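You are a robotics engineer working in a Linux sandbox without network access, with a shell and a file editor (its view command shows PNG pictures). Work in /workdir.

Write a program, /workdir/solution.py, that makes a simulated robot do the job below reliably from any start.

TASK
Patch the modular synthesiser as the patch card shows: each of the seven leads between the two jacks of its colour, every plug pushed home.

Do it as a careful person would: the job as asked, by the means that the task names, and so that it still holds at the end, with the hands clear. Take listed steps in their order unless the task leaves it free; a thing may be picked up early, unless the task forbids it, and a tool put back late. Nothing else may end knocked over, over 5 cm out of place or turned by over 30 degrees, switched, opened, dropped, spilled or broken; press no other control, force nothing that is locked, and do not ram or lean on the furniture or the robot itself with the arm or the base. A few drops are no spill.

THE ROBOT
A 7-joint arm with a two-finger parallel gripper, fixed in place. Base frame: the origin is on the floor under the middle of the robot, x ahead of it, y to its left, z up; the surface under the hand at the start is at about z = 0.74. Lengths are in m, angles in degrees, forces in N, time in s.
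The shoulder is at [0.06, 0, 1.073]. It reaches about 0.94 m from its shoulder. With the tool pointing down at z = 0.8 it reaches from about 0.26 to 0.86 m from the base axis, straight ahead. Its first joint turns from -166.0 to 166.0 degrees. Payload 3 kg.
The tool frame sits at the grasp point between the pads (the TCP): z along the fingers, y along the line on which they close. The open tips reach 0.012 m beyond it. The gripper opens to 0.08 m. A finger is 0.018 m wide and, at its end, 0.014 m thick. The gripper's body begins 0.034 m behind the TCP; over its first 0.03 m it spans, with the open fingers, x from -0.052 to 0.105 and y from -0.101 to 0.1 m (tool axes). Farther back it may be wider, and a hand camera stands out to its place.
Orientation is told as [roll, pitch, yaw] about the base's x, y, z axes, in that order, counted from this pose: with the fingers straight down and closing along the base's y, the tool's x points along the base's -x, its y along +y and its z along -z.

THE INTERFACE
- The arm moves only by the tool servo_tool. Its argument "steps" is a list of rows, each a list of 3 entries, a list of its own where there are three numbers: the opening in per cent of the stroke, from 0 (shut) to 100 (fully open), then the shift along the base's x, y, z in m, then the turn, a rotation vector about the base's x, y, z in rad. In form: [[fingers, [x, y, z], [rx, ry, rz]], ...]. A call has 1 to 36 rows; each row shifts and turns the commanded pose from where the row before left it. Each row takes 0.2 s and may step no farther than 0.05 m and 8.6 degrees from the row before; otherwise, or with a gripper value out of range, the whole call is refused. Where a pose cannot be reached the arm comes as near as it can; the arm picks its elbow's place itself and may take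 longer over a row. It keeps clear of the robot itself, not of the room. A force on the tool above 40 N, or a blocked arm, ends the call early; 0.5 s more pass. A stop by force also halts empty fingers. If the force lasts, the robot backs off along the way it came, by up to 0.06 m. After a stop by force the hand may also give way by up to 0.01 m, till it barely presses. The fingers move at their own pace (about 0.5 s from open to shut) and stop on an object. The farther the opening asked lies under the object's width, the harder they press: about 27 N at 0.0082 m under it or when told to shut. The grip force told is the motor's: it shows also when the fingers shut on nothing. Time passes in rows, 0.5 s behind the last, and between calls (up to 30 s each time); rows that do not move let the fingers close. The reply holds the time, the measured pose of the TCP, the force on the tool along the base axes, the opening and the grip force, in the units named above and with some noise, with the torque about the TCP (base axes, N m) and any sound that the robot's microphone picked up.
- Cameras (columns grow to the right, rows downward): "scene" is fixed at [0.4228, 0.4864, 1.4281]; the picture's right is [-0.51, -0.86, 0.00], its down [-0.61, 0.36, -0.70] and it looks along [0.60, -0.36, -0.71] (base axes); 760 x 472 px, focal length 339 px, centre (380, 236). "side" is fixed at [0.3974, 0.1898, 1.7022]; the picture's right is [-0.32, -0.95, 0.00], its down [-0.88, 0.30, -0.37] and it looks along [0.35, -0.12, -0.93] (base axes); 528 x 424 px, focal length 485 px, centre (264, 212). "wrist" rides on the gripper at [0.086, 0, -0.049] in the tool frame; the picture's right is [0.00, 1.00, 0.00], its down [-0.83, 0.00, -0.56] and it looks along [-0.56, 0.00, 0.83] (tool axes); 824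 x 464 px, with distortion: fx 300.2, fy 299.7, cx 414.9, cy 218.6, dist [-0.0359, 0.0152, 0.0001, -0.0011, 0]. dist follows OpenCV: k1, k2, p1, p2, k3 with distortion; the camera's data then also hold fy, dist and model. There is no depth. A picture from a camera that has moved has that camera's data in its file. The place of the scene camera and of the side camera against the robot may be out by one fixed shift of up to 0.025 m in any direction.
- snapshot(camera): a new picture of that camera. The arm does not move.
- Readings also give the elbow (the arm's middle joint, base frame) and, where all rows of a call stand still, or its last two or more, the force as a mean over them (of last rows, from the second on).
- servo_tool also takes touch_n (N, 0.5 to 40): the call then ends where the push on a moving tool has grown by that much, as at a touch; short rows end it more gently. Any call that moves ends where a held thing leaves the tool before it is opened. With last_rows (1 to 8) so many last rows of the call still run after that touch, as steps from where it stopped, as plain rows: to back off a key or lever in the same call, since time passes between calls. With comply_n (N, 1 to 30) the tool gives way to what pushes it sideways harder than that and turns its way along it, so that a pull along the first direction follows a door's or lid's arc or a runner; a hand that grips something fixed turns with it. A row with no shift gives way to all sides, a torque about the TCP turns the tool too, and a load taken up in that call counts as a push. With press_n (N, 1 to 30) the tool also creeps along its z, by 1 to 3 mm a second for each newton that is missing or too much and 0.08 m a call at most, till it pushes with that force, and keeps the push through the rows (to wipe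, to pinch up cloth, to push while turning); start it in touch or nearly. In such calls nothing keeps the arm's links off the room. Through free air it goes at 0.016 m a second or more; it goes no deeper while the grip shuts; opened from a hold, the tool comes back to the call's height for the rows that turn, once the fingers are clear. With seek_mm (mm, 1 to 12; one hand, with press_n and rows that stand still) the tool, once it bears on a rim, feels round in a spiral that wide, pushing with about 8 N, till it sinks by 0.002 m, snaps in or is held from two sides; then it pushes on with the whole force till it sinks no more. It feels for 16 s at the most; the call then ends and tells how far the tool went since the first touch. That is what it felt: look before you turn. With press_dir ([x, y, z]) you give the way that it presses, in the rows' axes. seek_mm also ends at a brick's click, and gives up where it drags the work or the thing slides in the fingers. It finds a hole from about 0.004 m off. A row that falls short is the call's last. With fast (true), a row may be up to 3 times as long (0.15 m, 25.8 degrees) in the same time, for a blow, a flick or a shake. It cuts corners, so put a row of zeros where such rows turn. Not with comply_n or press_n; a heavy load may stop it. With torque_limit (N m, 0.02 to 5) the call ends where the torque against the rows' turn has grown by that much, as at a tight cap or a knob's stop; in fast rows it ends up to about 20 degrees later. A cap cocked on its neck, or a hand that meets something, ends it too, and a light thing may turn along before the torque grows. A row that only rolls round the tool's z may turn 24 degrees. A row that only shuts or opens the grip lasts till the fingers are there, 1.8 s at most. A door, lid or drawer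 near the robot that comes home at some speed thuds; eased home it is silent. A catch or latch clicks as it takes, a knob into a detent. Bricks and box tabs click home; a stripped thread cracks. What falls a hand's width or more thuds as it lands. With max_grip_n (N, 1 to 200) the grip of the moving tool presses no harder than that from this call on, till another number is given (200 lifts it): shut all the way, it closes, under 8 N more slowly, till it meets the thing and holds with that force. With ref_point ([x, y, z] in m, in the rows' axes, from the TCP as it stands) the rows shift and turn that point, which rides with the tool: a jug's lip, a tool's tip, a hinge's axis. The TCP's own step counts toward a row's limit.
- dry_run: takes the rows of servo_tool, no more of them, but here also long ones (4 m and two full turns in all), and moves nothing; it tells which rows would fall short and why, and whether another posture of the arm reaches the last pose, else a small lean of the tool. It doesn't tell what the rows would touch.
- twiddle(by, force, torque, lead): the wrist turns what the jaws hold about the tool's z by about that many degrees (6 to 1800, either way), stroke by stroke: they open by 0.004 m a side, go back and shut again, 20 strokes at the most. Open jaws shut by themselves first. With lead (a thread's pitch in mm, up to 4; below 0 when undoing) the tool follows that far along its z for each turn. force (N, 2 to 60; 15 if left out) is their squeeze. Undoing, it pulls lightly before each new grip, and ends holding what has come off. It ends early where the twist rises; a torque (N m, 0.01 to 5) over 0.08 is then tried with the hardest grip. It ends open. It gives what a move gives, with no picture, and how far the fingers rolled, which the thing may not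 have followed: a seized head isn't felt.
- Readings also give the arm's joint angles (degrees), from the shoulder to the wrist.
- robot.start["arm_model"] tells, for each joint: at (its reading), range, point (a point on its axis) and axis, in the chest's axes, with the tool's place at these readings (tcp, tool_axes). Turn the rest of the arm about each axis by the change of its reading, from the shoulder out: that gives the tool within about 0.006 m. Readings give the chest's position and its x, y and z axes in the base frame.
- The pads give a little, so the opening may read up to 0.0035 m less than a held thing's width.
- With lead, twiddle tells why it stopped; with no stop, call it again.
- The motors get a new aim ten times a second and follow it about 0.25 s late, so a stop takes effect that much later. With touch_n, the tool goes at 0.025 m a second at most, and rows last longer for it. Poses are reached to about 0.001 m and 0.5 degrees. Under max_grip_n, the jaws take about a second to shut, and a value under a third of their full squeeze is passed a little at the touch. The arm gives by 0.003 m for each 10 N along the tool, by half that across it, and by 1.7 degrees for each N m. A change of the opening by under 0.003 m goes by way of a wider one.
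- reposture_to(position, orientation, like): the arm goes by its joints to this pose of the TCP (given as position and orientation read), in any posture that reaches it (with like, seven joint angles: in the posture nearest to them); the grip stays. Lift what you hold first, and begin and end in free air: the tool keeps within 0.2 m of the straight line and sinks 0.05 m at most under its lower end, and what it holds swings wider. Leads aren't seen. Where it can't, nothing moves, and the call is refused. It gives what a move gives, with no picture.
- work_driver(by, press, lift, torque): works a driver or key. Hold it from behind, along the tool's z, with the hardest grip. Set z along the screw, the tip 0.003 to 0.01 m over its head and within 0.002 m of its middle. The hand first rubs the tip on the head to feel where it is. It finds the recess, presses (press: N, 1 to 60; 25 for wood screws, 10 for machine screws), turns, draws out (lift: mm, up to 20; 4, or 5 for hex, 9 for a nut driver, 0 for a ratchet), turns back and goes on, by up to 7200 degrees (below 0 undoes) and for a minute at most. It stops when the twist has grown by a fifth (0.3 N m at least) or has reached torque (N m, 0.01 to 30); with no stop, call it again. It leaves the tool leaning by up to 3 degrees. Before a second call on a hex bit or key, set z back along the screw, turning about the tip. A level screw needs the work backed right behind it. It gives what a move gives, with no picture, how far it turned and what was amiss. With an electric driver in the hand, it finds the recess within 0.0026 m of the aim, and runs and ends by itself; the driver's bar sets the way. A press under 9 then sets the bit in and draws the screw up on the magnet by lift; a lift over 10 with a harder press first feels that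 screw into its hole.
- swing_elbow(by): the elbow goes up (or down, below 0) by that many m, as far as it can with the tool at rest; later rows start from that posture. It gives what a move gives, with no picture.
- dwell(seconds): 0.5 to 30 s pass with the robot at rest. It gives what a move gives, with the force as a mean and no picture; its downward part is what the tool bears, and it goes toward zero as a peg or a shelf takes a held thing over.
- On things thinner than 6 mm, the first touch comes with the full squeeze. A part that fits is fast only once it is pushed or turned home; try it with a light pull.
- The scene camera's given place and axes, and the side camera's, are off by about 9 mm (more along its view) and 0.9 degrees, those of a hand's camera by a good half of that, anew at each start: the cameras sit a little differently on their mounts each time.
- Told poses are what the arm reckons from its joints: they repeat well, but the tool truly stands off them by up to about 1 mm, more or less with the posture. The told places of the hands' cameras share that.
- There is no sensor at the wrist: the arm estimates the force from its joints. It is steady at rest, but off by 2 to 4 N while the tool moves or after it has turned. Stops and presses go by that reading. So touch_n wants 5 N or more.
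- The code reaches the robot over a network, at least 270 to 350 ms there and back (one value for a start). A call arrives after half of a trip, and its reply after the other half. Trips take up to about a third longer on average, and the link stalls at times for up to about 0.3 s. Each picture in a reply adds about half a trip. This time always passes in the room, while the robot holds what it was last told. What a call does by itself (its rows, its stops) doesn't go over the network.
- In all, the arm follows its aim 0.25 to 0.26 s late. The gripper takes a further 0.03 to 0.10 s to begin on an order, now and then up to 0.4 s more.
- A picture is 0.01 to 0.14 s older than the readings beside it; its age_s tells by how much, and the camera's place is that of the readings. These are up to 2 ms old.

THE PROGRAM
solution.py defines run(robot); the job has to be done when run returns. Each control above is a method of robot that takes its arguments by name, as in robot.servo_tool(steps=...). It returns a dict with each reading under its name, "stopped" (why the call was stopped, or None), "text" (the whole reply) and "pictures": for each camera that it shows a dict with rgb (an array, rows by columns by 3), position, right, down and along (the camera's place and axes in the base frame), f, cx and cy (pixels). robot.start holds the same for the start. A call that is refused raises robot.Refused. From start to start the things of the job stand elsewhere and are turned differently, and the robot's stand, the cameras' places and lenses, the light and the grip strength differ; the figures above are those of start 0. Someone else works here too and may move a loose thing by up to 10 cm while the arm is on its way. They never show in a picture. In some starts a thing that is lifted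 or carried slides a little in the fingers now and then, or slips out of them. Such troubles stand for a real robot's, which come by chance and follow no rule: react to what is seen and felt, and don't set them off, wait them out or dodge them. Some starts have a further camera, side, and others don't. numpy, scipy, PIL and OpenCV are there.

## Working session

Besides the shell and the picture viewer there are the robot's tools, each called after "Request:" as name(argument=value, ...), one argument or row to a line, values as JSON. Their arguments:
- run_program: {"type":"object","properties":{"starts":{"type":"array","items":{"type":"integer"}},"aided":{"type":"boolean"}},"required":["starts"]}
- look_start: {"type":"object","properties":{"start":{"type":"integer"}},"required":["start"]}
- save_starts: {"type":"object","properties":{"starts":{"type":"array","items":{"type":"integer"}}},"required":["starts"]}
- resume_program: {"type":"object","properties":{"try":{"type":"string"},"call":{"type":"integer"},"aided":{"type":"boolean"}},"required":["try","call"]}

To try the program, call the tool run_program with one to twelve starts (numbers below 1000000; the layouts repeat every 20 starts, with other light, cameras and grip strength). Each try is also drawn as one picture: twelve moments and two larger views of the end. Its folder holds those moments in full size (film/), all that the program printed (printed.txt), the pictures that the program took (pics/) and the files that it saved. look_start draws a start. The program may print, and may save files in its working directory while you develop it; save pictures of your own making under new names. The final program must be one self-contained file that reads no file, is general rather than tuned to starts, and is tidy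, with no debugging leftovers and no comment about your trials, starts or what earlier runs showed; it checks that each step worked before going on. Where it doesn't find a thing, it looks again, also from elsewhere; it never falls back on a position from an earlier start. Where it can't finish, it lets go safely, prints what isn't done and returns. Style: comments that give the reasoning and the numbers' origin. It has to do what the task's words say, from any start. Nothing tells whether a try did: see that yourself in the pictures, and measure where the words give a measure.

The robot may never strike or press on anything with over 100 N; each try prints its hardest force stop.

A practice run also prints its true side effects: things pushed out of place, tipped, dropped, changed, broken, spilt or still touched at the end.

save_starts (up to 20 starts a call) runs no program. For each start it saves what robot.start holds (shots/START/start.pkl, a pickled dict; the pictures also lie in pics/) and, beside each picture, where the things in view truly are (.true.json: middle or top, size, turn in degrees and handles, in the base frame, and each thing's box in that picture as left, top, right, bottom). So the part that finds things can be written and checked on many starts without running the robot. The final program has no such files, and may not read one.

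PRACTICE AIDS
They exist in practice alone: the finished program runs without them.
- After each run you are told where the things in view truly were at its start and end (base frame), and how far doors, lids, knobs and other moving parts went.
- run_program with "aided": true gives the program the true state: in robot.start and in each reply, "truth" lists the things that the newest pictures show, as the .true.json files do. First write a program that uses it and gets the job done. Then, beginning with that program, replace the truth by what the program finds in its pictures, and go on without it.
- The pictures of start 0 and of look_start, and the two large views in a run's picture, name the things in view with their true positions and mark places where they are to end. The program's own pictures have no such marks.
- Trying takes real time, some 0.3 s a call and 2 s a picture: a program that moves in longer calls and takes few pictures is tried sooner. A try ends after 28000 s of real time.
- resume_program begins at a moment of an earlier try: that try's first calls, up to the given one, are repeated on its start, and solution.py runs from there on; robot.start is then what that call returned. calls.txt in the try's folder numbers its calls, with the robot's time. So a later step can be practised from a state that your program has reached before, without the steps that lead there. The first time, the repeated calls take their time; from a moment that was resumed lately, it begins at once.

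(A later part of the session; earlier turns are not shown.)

View /workdir/pics/m_scene0.png

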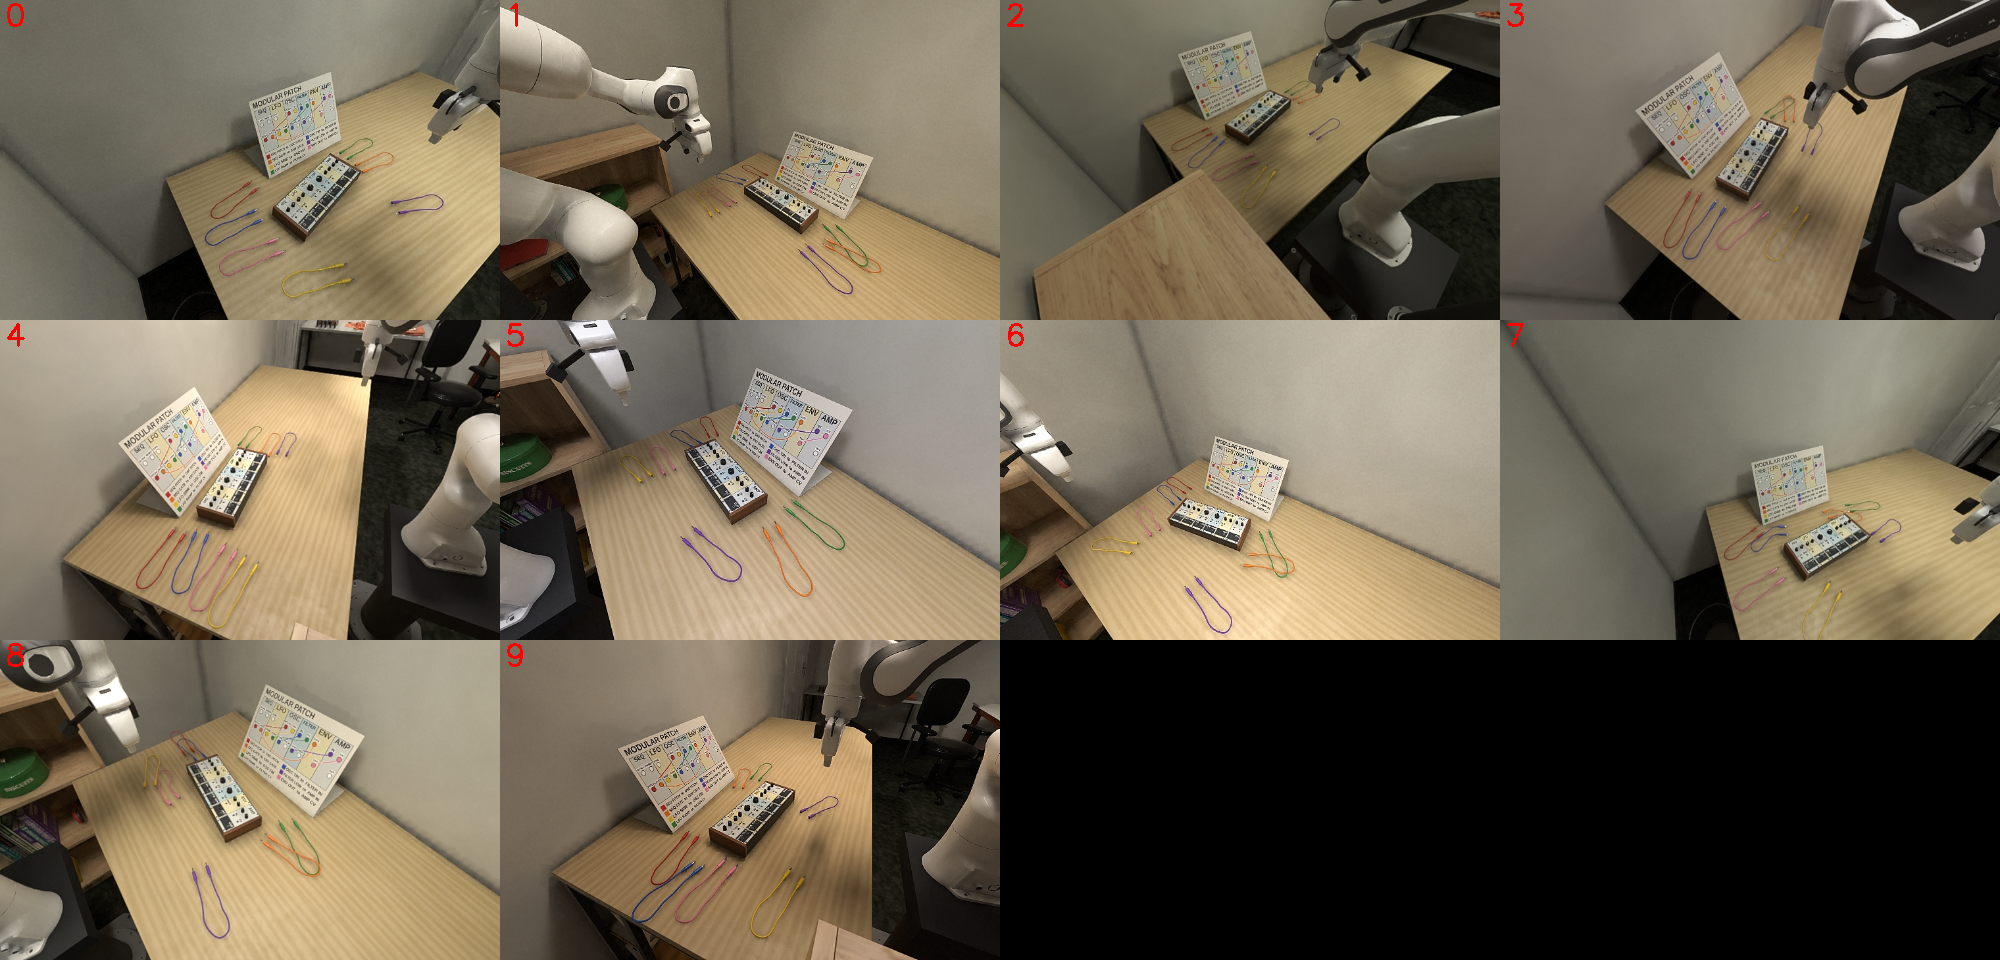

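```bash
cd /workdir; python3 -c "
import json,glob,cv2,numpy as np,pickle
col={'red':(0,0,220),'blue':(220,60,0),'pink':(200,130,255),'yellow':(0,210,230),'green':(0,150,0),'orange':(0,130,255),'purple':(160,30,120)}
ims=[]
for i in range(20):
    names={}
    for c in ['scene','side','wrist']:
        for t in json.load(open(f'shots/{i}/pics/000_{c}.true.json'))['things']:
            names[(t['name'],tuple(t.get('centre')))]=t
    s=pickle.load(open(f'shots/{i}/start.pkl','rb'))
    P=np.array([t['centre'] for t in names.values() if 'plug' in t['name']])
    print(i,s['position'],s['chest position'],s['arm_model']['point'][0],'x',P[:,0].min(),P[:,0].max(),'y',P[:,1].min(),P[:,1].max(),'z',P[:,2].min(),P[:,2].max(),'r',np.hypot(P[:,0]-.06,P[:,1]).max().round(3), s['joint angles'])
    # top view from the scene camera
    p=s['pictures']['scene']
    X,Y=np.meshgrid(np.linspace(1.05,0.15,360),np.linspace(.65,-.65,520),indexing='ij')
    D=np.stack([X,Y,np.full_like(X,P[:,2].min())],-1)-p['position']
    z=D@p['along'];u=p['cx']+p['f']*(D@p['right'])/z;v=p['cy']+p['f']*(D@p['down'])/z
    im=cv2.remap(p['rgb'][...,::-1].copy(),u.astype('f4'),v.astype('f4'),1)
    cv2.putText(im,str(i),(5,25),0,1,(0,0,255),2)
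    for x in (.4,.6,.8): cv2.line(im,(0,int((1.05-x)*400)),(15,int((1.05-x)*400)),(0,255,0))
    cv2.line(im,(260,340),(260,360),(0,255,0))
    ims.append(im)
cv2.imwrite('pics/top.png',np.vstack([np.hstack(ims[r*4:r*4+4]) for r in range(5)]))
"
```

```text
0 [0.5309, -0.1513, 1.0868] [0.0, 0.0002, 1.0731] [0.06, 0.0, 0.0] x 0.448 0.884 y -0.241 0.261 z 0.745 0.745 r 0.85 [22.7, -12.6, -38.4, 127.2, -8.7, 62.9, -11.1]
1 [0.397, 0.1043, 1.0778] [0.0, 0.0, 1.073] [0.06, 0.0, 0.0] x 0.445 0.883 y -0.35 0.199 z 0.745 0.745 r 0.835 [16.8, -35.5, 0.3, 151.4, 0.2, 64.2, 17.0]
2 [0.3733, -0.1056, 1.0503] [0.0001, -0.0, 1.073] [0.06, 0.0, 0.0] x 0.383 0.776 y -0.37 0.16 z 0.745 0.745 r 0.776 [-16.7, -38.7, -1.9, 157.7, -1.4, 61.1, -17.5]
3 [0.4923, -0.0039, 1.0059] [-0.0001, -0.0, 1.0731] [0.06, 0.0, 0.0] x 0.394 0.795 y -0.202 0.331 z 0.745 0.745 r 0.806 [0.3, -14.8, -0.7, 145.3, -0.4, 49.6, -0.4]
4 [0.3611, -0.3239, 1.0906] [0.0, 0.0002, 1.0731] [0.06, 0.0, 0.0] x 0.533 0.828 y -0.26 0.284 z 0.745 0.745 r 0.814 [4.0, -28.3, -46.0, 135.3, -21.6, 66.6, -29.4]
5 [0.4707, 0.1176, 1.0562] [0.0, -0.0001, 1.0731] [0.06, 0.0, 0.0] x 0.406 0.786 y -0.28 0.235 z 0.745 0.745 r 0.771 [-3.3, -20.9, 18.4, 141.9, 7.6, 58.2, 9.8]
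6 [0.4503, 0.2486, 1.083] [0.0, -0.0, 1.073] [0.06, 0.0, 0.0] x 0.431 0.829 y -0.345 0.185 z 0.745 0.745 r 0.84 [30.9, -15.1, 1.5, 133.4, 0.4, 61.6, 32.2]
7 [0.4536, -0.1733, 1.0258] [-0.0002, -0.0001, 1.0731] [0.06, 0.0, 0.0] x 0.506 0.865 y -0.255 0.283 z 0.745 0.745 r 0.852 [11.4, -20.6, -34.4, 144.0, -14.2, 53.9, -12.9]
8 [0.4731, 0.107, 1.0488] [-0.0, -0.0, 1.073] [0.06, 0.0, 0.0] x 0.483 0.812 y -0.239 0.325 z 0.745 0.745 r 0.789 [14.6, -19.4, 0.0, 142.8, 0.0, 56.6, 14.6]
9 [0.4494, -0.0251, 1.0038] [-0.0, 0.0001, 1.073] [0.06, 0.0, 0.0] x 0.441 0.832 y -0.247 0.297 z 0.745 0.745 r 0.797 [-3.0, -22.3, -0.8, 152.7, -0.3, 49.7, -3.3]
10 [0.3543, -0.4188, 1.0703] [-0.0, 0.0001, 1.0729] [0.06, 0.0, 0.0] x 0.508 0.748 y -0.691 -0.095 z 0.745 0.745 r 0.833 [-52.8, -5.9, -2.0, 125.6, -0.2, 60.3, -54.7]
11 [0.4648, -0.1405, 1.0335] [0.0002, -0.0001, 1.0731] [0.06, 0.0, 0.0] x 0.446 0.869 y -0.262 0.237 z 0.745 0.745 r 0.83 [-0.8, -18.9, -17.9, 143.9, -7.0, 54.4, -13.7]
12 [0.3701, -0.2435, 1.0662] [-0.0001, -0.0001, 1.073] [0.06, 0.0, 0.0] x 0.396 0.826 y -0.239 0.299 z 0.745 0.745 r 0.819 [-10.8, -29.6, -25.5, 146.1, -14.0, 61.7, -26.6]
13 [0.4611, -0.1264, 1.1023] [-0.0001, 0.0001, 1.073] [0.06, 0.0, 0.0] x 0.522 0.862 y -0.278 0.289 z 0.745 0.745 r 0.849 [-16.2, -23.6, -1.2, 138.3, -0.5, 65.2, -17.1]
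14 [0.3254, -0.3402, 1.0143] [0.0, 0.0, 1.073] [0.06, 0.0, 0.0] x 0.502 0.848 y -0.337 0.229 z 0.745 0.745 r 0.821 [-51.1, -15.7, -1.0, 144.8, -0.4, 50.9, -51.9]
15 [0.3868, -0.1244, 0.9973] [-0.0, 0.0001, 1.0731] [0.06, 0.0, 0.0] x 0.441 0.859 y -0.616 -0.084 z 0.745 0.745 r 0.848 [-19.0, -29.8, -1.9, 159.9, -1.3, 49.8, -19.8]
16 [0.0107, -0.4024, 1.0732] [0.0, -0.0001, 1.0731] [0.06, 0.0, 0.0] x 0.371 0.753 y -0.689 -0.177 z 0.745 0.745 r 0.838 [-95.4, -25.0, -1.6, 144.0, -0.6, 60.8, -96.1]
17 [0.3963, 0.1068, 1.0863] [0.0001, -0.0, 1.0731] [0.06, 0.0, 0.0] x 0.515 0.876 y -0.287 0.249 z 0.745 0.745 r 0.842 [17.1, -35.9, 0.4, 150.4, 0.3, 65.6, 17.3]
18 [0.3611, 0.3386, 1.0957] [0.0001, -0.0, 1.0732] [0.06, 0.0, 0.0] x 0.427 0.781 y -0.264 0.262 z 0.745 0.745 r 0.758 [47.3, -17.4, 1.0, 133.7, 0.3, 63.7, 48.0]
19 [0.391, 0.125, 1.0879] [-0.0, 0.0002, 1.0731] [0.06, 0.0, 0.0] x 0.47 0.783 y -0.34 0.183 z 0.745 0.745 r 0.759 [21.1, -35.8, -0.3, 150.1, -0.2, 65.8, 20.9]
```

View /workdir/pics/top.png

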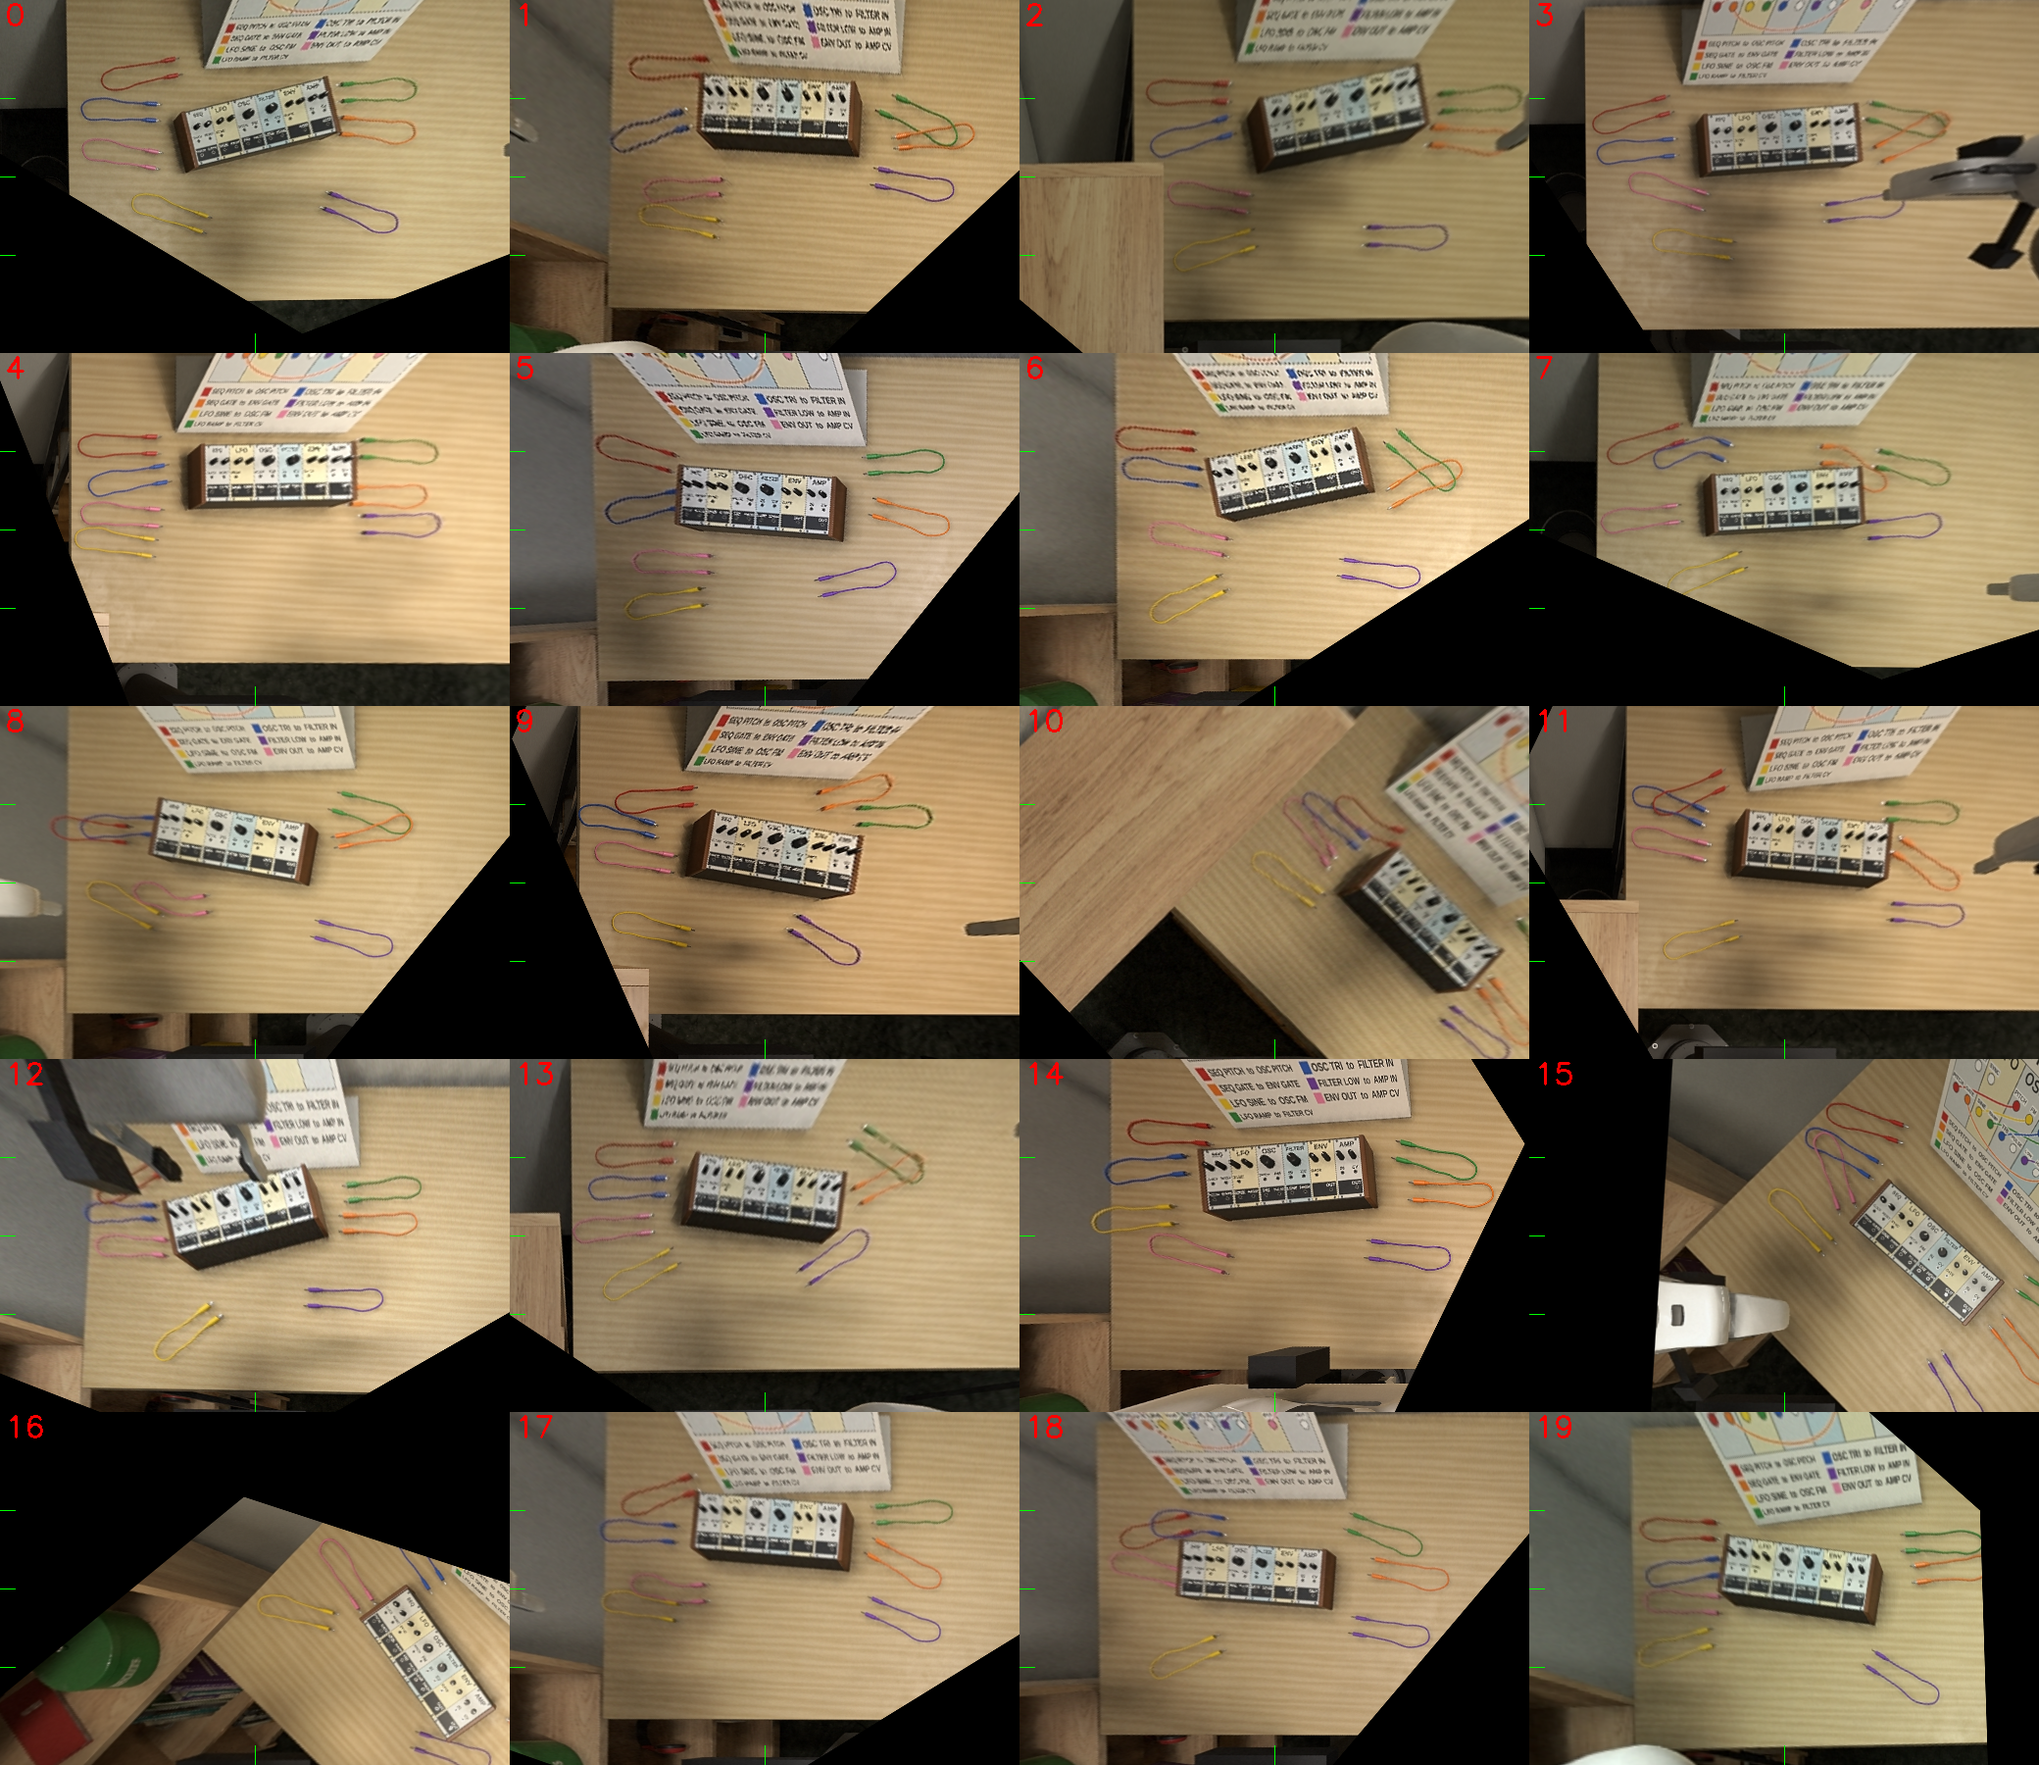

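```bash
mkdir -p /workdir/dev && cd /workdir/dev && cat > base0.py <<'EOF'
import numpy as np, cv2, pickle, time
from scipy.spatial.transform import Rotation as Rot
R0 = np.diag([-1.0, 1.0, -1.0])
def rot(axis, deg): return Rot.from_euler(axis, deg, degrees=True).as_matrix()
def pose_of(r): return np.array(r['position']), Rot.from_euler('xyz', r['orientation'], degrees=True).as_matrix() @ R0
def ori(yaw, lean, roll=0):
    "lean>0: the fingers point towards tool +x side (camera goes up)"
    return rot('z', yaw) @ rot('x',roll) @ rot('y', lean) @ R0
class Arm:
    def __init__(s, robot):
        s.robot = robot; s.r = robot.start; s.grip = 100 if s.r['width']>0.07 else 0; s.n = 0; s.log=[]
    def pose(s): return pose_of(s.r)
    def servo(s, rows, **k):
        t=time.time()
        s.r = s.robot.servo_tool(steps=rows, **k)
        print('servo',len(rows),k,'->',s.r['t'],s.r['position'],s.r['orientation'],s.r['contact_force'],s.r['width'],s.r['gripper_force'],s.r['stopped'],list(s.r.get('pictures',{})),'wall %.1f'%(time.time()-t), {k:v for k,v in s.r.items() if 'sound' in k or 'hear' in k})
        return s.r
    def move(s, p, R=None, step=0.04, turn=7.0, tail=0, **k):
        p0, Ra = s.pose()
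        if R is None: R = Ra
        d = np.array(p) - p0; w = Rot.from_matrix(R @ Ra.T).as_rotvec()
        n = int(max(1, np.ceil(np.linalg.norm(d) / step), np.ceil(np.degrees(np.linalg.norm(w)) / turn)))
        rows = [[s.grip, list(map(float,d / n)), list(map(float,w / n))]] * n + [[s.grip,[0,0,0],[0,0,0]]]*tail
        for i in range(0,len(rows),36):
            s.servo(rows[i:i+36], **k)
            if s.r['stopped']: break
        return s.r
    def fingers(s, g, n=3, **k):
        s.grip = g
        return s.servo([[g,[0,0,0],[0,0,0]]]*n, **k)
    def snap(s, cam='wrist', tag=''):
        t=time.time()
        r = s.robot.snapshot(camera=cam)
        p = r['pictures'][cam]
        pickle.dump(dict(pic=p, r={k:v for k,v in s.r.items() if k!='pictures'}, snap={k:v for k,v in r.items() if k!='pictures'}), open('s%03d_%s%s.pkl' % (s.n, cam, tag), 'wb'))
        print('snap',s.n,cam,tag,'wall %.1f'%(time.time()-t))
        s.n += 1
        return p
    def look_from(s, c, R, **k):
        return s.move(np.array(c) - R @ np.array([0.086, 0, -0.049]), R, **k)
EOF
cat > e1.py <<'EOF'
def run(robot):
    a = Arm(robot)
    import os; print(os.getcwd(), os.listdir('.'))
    for c,yaw,lean in [((0.62,0,1.10),0,34),((0.70,0.0,0.98),0,34),((0.69,0.12,0.90),10,34),((0.72,0.0,0.90),10,34),((0.745,-0.12,0.90),10,34),((0.60,0,0.92),10,0),((0.58,0.1,0.88),10,-20),((0.47,0.14,0.90),0,34),((0.47,0.14,0.88),75,45)]:
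        a.look_from(c, ori(yaw,lean))
        print(a.r['text'])
        a.snap()
    for yaw in (0,60,120):
        a.move((0.50,0.25,1.2),ori(yaw,0)); a.snap('scene'); a.snap('side')
    print(robot.dry_run(steps=[[100,[0.5,0,-0.4],[0,0,0]]])['text'])
EOF
cat base0.py e1.py > ../solution.py
```

```text
(no output)
```

Request:
run_program(
  starts=[0],
)

```text
start 0: the program ran to its end; ended at 34 s after 28 calls; force stops 0; side effects: none; picture: runs/002_start0/film.png
truly, at the start (base frame, m): red modular lead middle [0.846, 0.308, 0.743]; red patch plug middle [0.843, 0.2, 0.745], turned 166.0 degrees; red patch plug middle [0.884, 0.207, 0.745], turned 171.0 degrees; blue modular lead middle [0.76, 0.362, 0.743]; blue patch plug middle [0.731, 0.257, 0.745], turned 5.0 degrees; blue patch plug middle [0.772, 0.254, 0.745], turned 155.0 degrees; pink modular lead middle [0.652, 0.361, 0.743]; pink patch plug middle [0.61, 0.261, 0.745], turned -1.0 degrees; pink patch plug middle [0.651, 0.253, 0.745], turned 148.0 degrees; yellow modular lead middle [0.504, 0.237, 0.743]; yellow patch plug middle [0.448, 0.144, 0.745], turned -10.0 degrees; yellow patch plug middle [0.487, 0.129, 0.745], turned 45.0 degrees; green modular lead middle [0.798, -0.346, 0.743]; green patch plug middle [0.772, -0.241, 0.745], turned 170.0 degrees; green patch plug middle [0.814, -0.239, 0.745], turned 28.0 degrees; orange modular lead middle [0.695, -0.343, 0.743]
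truly, at the end (base frame, m): red modular lead middle [0.846, 0.308, 0.743]; red patch plug middle [0.843, 0.2, 0.745], turned 166.0 degrees; red patch plug middle [0.884, 0.207, 0.745], turned 171.0 degrees; blue modular lead middle [0.76, 0.362, 0.743]; blue patch plug middle [0.731, 0.257, 0.745], turned 5.0 degrees; blue patch plug middle [0.772, 0.254, 0.745], turned 155.0 degrees; pink modular lead middle [0.652, 0.361, 0.743]; pink patch plug middle [0.61, 0.261, 0.745], turned -1.0 degrees; pink patch plug middle [0.651, 0.253, 0.745], turned 148.0 degrees; yellow modular lead middle [0.504, 0.237, 0.743]; yellow patch plug middle [0.448, 0.144, 0.745], turned -10.0 degrees; yellow patch plug middle [0.487, 0.129, 0.745], turned 45.0 degrees; green modular lead middle [0.798, -0.346, 0.743]; green patch plug middle [0.772, -0.241, 0.745], turned 170.0 degrees; green patch plug middle [0.814, -0.239, 0.745], turned 28.0 degrees; orange modular lead middle [0.695, -0.343, 0.743]
 -15.1]
elbow: [0.2811, 0.036, 1.3099]
joints allow a turn about the tool's z of: [160.0, -230.0]
chest position: [0.0001, 0.0002, 1.0731]
chest axes: [[1.0, 0.0, -0.0001], [0.0, 1.0, 0.0], [0.0001, 0.0, 1.0]]
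snap 5 wrist  wall 1.0
servo 3 {} -> 15.2 [0.676, 0.1164, 0.8641] [-0.1, -20.2, 9.9] [1.1, -1.9, 1.1] 0.08 0.1 None [] wall 0.5 {}
t: 15.2
position: [0.676, 0.1164, 0.8641]
orientation: [-0.1, -20.2, 9.9]
contact_force: [1.1, -1.9, 1.1]
ft_torque: [0.23, 0.09, 0.01]
width: 0.08
gripper_force: 0.1
joint angles: [20.8, 26.2, -8.6, 124.3, 14.2, 9.9, -9.7]
elbow: [0.2629, 0.0638, 1.32]
joints allow a turn about the tool's z of: [160.0, -250.0]
chest position: [0.0, 0.0002, 1.0731]
chest axes: [[1.0, 0.0001, 0.0], [-0.0001, 1.0, 0.0], [0.0, 0.0, 1.0]]
snap 6 wrist  wall 1.0
servo 8 {} -> 18.1 [0.5135, 0.1412, 0.8116] [0.1, 34.1, 0.0] [0.0, 0.4, -0.3] 0.08 0.1 None [] wall 0.8 {}
t: 18.1
position: [0.5135, 0.1412, 0.8116]
orientation: [0.1, 34.1, 0.0]
contact_force: [0.0, 0.4, -0.3]
ft_torque: [0.06, 0.14, 0.12]
width: 0.08
gripper_force: 0.1
joint angles: [25.3, 30.9, -11.4, 115.5, 14.6, 68.5, 4.3]
elbow: [0.276, 0.085, 1.302]
joints allow a turn about the tool's z of: [140.0, -260.0]
chest position: [-0.0001, 0.0001, 1.0731]
chest axes: [[1.0, 0.0, 0.0001], [0.0, 1.0, 0.0001], [-0.0001, -0.0001, 1.0]]
snap 7 wrist  wall 0.9
servo 11 {} -> 21.8 [0.4776, 0.1646, 0.7831] [0.4, 44.8, 75.4] [0.6, -0.6, -1.0] 0.08 0.1 None [] wall 1.0 {}
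t: 21.8
position: [0.4776, 0.1646, 0.7831]
orientation: [0.4, 44.8, 75.4]
contact_force: [0.6, -0.6, -1.0]
ft_torque: [-0.13, 0.13, -0.06]
width: 0.08
gripper_force: 0.1
joint angles: [38.7, 32.7, -6.8, 121.2, -28.0, 64.6, -22.4]
elbow: [0.2529, 0.1422, 1.2949]
joints allow a turn about the tool's z of: [200.0, -200.0]
chest position: [0.0, 0.0003, 1.0731]
chest axes: [[1.0, 0.0, 0.0], [0.0, 1.0, 0.0], [0.0, 0.0, 1.0]]
snap 8 wrist  wall 0.8
servo 13 {} -> 25.7 [0.4997, 0.25, 1.2011] [-0.1, 0.4, -0.5] [0.8, 0.4, -0.5] 0.08 0.0 None [] wall 1.1 {}
snap 9 scene  wall 0.8
snap 10 side  wall 0.5
servo 9 {} -> 29.4 [0.4999, 0.2508, 1.2] [0.0, 0.0, 60.2] [-0.5, 2.9, -1.0] 0.08 0.1 None [] wall 0.9 {}
snap 11 scene  wall 0.6
snap 12 side  wall 0.6
servo 9 {} -> 33.1 [0.4997, 0.25, 1.1994] [0.1, 0.0, 120.0] [0.2, 0.0, -1.6] 0.08 0.1 None [] wall 1.0 {}
snap 13 scene  wall 0.6
snap 14 side  wall 0.5
would fall short: row 1 (row 1: the arm is stretched; short by 0.225 m and 0.0 degrees; no clear posture reaches the last pose from here)
```

```bash
cd /workdir; ls runs/002_start0 runs/002_start0/*/; head -30 runs/002_start0/printed.txt; cat runs/002_start0/calls.txt | head
```

```text
runs/002_start0:
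calls.txt
film
film.png
pics
printed.txt
s000_wrist.pkl
s001_wrist.pkl
s002_wrist.pkl
s003_wrist.pkl
s004_wrist.pkl
s005_wrist.pkl
s006_wrist.pkl
s007_wrist.pkl
s008_wrist.pkl
s009_scene.pkl
s010_side.pkl
s011_scene.pkl
s012_side.pkl
s013_scene.pkl
s014_side.pkl
solution.py

runs/002_start0/film/:
00_0s.png
01_7s.png
02_7s.png
03_13s.png
04_18s.png
05_26s.png
06_26s.png
07_26s.png
08_30s.png
09_33s.png
10_33s.png
11_34s.png

runs/002_start0/pics/:
000_scene.json
000_scene.png
000_side.json
000_side.png
000_wrist.json
000_wrist.png
002_wrist.json
002_wrist.png
004_wrist.json
004_wrist.png
007_wrist.json
007_wrist.png
009_wrist.json
009_wrist.png
011_wrist.json
011_wrist.png
014_wrist.json
014_wrist.png
016_wrist.json
016_wrist.png
019_wrist.json
019_wrist.png
021_wrist.json
021_wrist.png
024_scene.json
024_scene.png
025_side.json
025_side.png
027_scene.json
027_scene.png
028_side.json
028_side.png
030_scene.json
030_scene.png
031_side.json
031_side.png
/workdir/runs/002_start0 ['.link', 'solution.py', 'printed.txt', 'pics']
servo 6 {} -> 2.0 [0.664, 0.0002, 1.0107] [-0.3, 33.8, -0.2] [-1.6, -2.0, 1.8] 0.08 0.1 None [] wall 0.7 {}
t: 2.0
position: [0.664, 0.0002, 1.0107]
orientation: [-0.3, 33.8, -0.2]
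contact_force: [-1.6, -2.0, 1.8]
ft_torque: [0.17, -0.14, -0.09]
width: 0.08
gripper_force: 0.1
joint angles: [19.5, 40.2, -28.8, 71.2, 13.5, 106.6, -8.8]
elbow: [0.3179, 0.0489, 1.268]
joints allow a turn about the tool's z of: [140.0, -210.0]
chest position: [0.0, 0.0001, 1.0731]
chest axes: [[1.0, 0.0, 0.0], [0.0, 1.0, 0.0001], [0.0, -0.0001, 1.0]]
snap 0 wrist  wall 1.1
servo 4 {} -> 4.5 [0.7351, -0.0012, 0.9014] [0.4, 33.9, 0.2] [-1.2, 0.8, 0.5] 0.08 0.1 None [] wall 0.8 {}
t: 4.5
position: [0.7351, -0.0012, 0.9014]
orientation: [0.4, 33.9, 0.2]
contact_force: [-1.2, 0.8, 0.5]
ft_torque: [0.01, -0.02, -0.02]
width: 0.08
gripper_force: 0.1
joint angles: [4.6, 72.4, -17.8, 26.2, 15.4, 116.4, -3.6]
elbow: [0.3859, 0.001, 1.0939]
out of reach, approached as far as the arm can: row 4 (row 4: the arm is stretched; short by 0.013 m and 0.0 degrees)
joints allow a turn about the tool's z of: [120.0, -210.0]
chest position: [0.0, 0.0002, 1.0731]
chest axes: [[1.0, -0.0001, 0.0], [0.0001, 1.0, 0.0], [0.0, 0.0, 1.0]]
snap 1 wrist  wall 1.2
1 2.0 s servo_tool
2 2.3 s snapshot
3 4.5 s servo_tool
4 4.9 s snapshot
5 7.1 s servo_tool
6 7.5 s snapshot
7 8.7 s servo_tool
8 9.1 s snapshot
9 10.5 s servo_tool
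10 10.8 s snapshot
```

View /workdir/runs/002_start0/film.png

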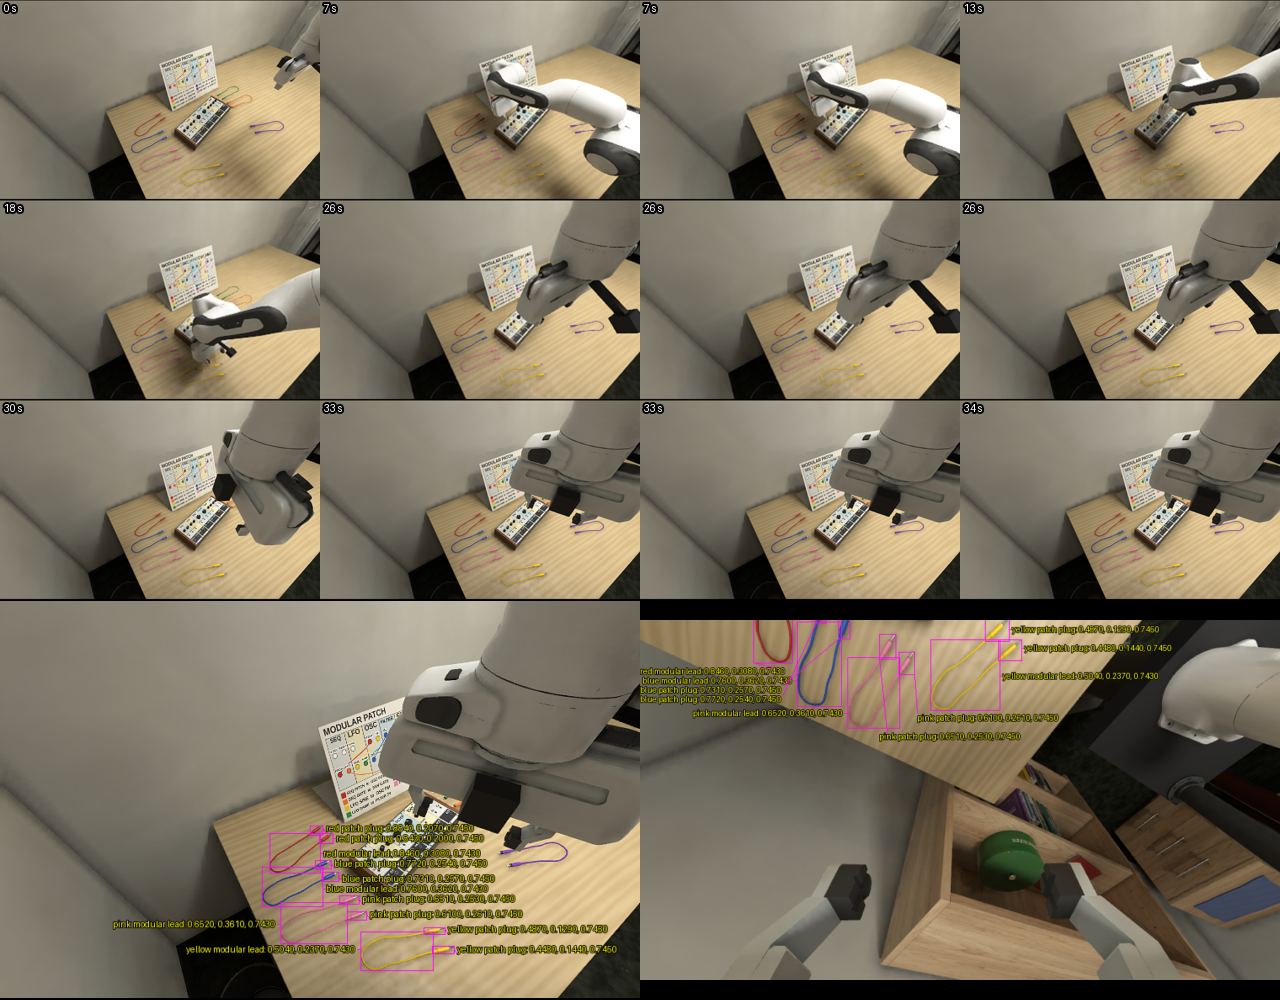

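```bash
cd /workdir; cat > dev/mont.py <<'EOF'
import sys,cv2,numpy as np,os
# mont.py out cols scale files...
out,cols,sc=sys.argv[1],int(sys.argv[2]),float(sys.argv[3])
ims=[]
for f in sys.argv[4:]:
    im=cv2.imread(f); im=cv2.resize(im,None,fx=sc,fy=sc,interpolation=cv2.INTER_AREA if sc<1 else cv2.INTER_CUBIC)
    cv2.putText(im,os.path.basename(f)[:-4],(4,16),0,.55,(255,0,255),2); ims.append(im)
H=max(i.shape[0] for i in ims);W=max(i.shape[1] for i in ims)
ims=[cv2.copyMakeBorder(i,0,H-i.shape[0],0,W-i.shape[1],0) for i in ims]
while len(ims)%cols: ims.append(np.zeros_like(ims[0]))
cv2.imwrite(out,np.vstack([np.hstack(ims[r:r+cols]) for r in range(0,len(ims),cols)]))
EOF
P=runs/002_start0/pics; python3 dev/mont.py pics/a.png 2 1.1 $P/002_wrist.png $P/004_wrist.png $P/007_wrist.png $P/011_wrist.png $P/014_wrist.png $P/016_wrist.png $P/019_wrist.png $P/021_wrist.png;  python3 dev/mont.py pics/b.png 2 1 $P/02[4-9]*.png $P/03*.png; grep -E "^(servo|out)" runs/002_start0/printed.txt
```

```text
servo 6 {} -> 2.0 [0.664, 0.0002, 1.0107] [-0.3, 33.8, -0.2] [-1.6, -2.0, 1.8] 0.08 0.1 None [] wall 0.7 {}
servo 4 {} -> 4.5 [0.7351, -0.0012, 0.9014] [0.4, 33.9, 0.2] [-1.2, 0.8, 0.5] 0.08 0.1 None [] wall 0.8 {}
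out of reach, approached as far as the arm can: row 4 (row 4: the arm is stretched; short by 0.013 m and 0.0 degrees)
servo 4 {} -> 7.1 [0.7316, 0.0878, 0.8395] [-0.1, 33.7, 6.8] [-0.4, 0.0, 0.4] 0.08 0.1 None [] wall 0.8 {}
out of reach, approached as far as the arm can: row 3 (row 3: the arm is stretched; short by 0.01 m and 1.0 degrees)
servo 3 {} -> 8.7 [0.7328, 0.0784, 0.8367] [-0.1, 33.8, 7.4] [-0.5, 0.7, -0.1] 0.08 0.0 None [] wall 0.5 {}
out of reach, approached as far as the arm can: row 1 (row 1: the arm is stretched; short by 0.021 m and 1.0 degrees)
servo 6 {} -> 10.5 [0.734, 0.0676, 0.8358] [-0.1, 33.7, 7.3] [-0.8, 0.3, 1.5] 0.08 0.0 None [] wall 0.7 {}
out of reach, approached as far as the arm can: row 1 (row 1: the arm is stretched; short by 0.023 m and 0.0 degrees)
servo 5 {} -> 13.1 [0.6841, 0.0155, 0.8699] [0.1, 0.2, 10.2] [-1.9, 1.3, 0.8] 0.08 0.1 None [] wall 0.7 {}
servo 3 {} -> 15.2 [0.676, 0.1164, 0.8641] [-0.1, -20.2, 9.9] [1.1, -1.9, 1.1] 0.08 0.1 None [] wall 0.5 {}
servo 8 {} -> 18.1 [0.5135, 0.1412, 0.8116] [0.1, 34.1, 0.0] [0.0, 0.4, -0.3] 0.08 0.1 None [] wall 0.8 {}
servo 11 {} -> 21.8 [0.4776, 0.1646, 0.7831] [0.4, 44.8, 75.4] [0.6, -0.6, -1.0] 0.08 0.1 None [] wall 1.0 {}
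servo 13 {} -> 25.7 [0.4997, 0.25, 1.2011] [-0.1, 0.4, -0.5] [0.8, 0.4, -0.5] 0.08 0.0 None [] wall 1.1 {}
servo 9 {} -> 29.4 [0.4999, 0.2508, 1.2] [0.0, 0.0, 60.2] [-0.5, 2.9, -1.0] 0.08 0.1 None [] wall 0.9 {}
servo 9 {} -> 33.1 [0.4997, 0.25, 1.1994] [0.1, 0.0, 120.0] [0.2, 0.0, -1.6] 0.08 0.1 None [] wall 1.0 {}
```

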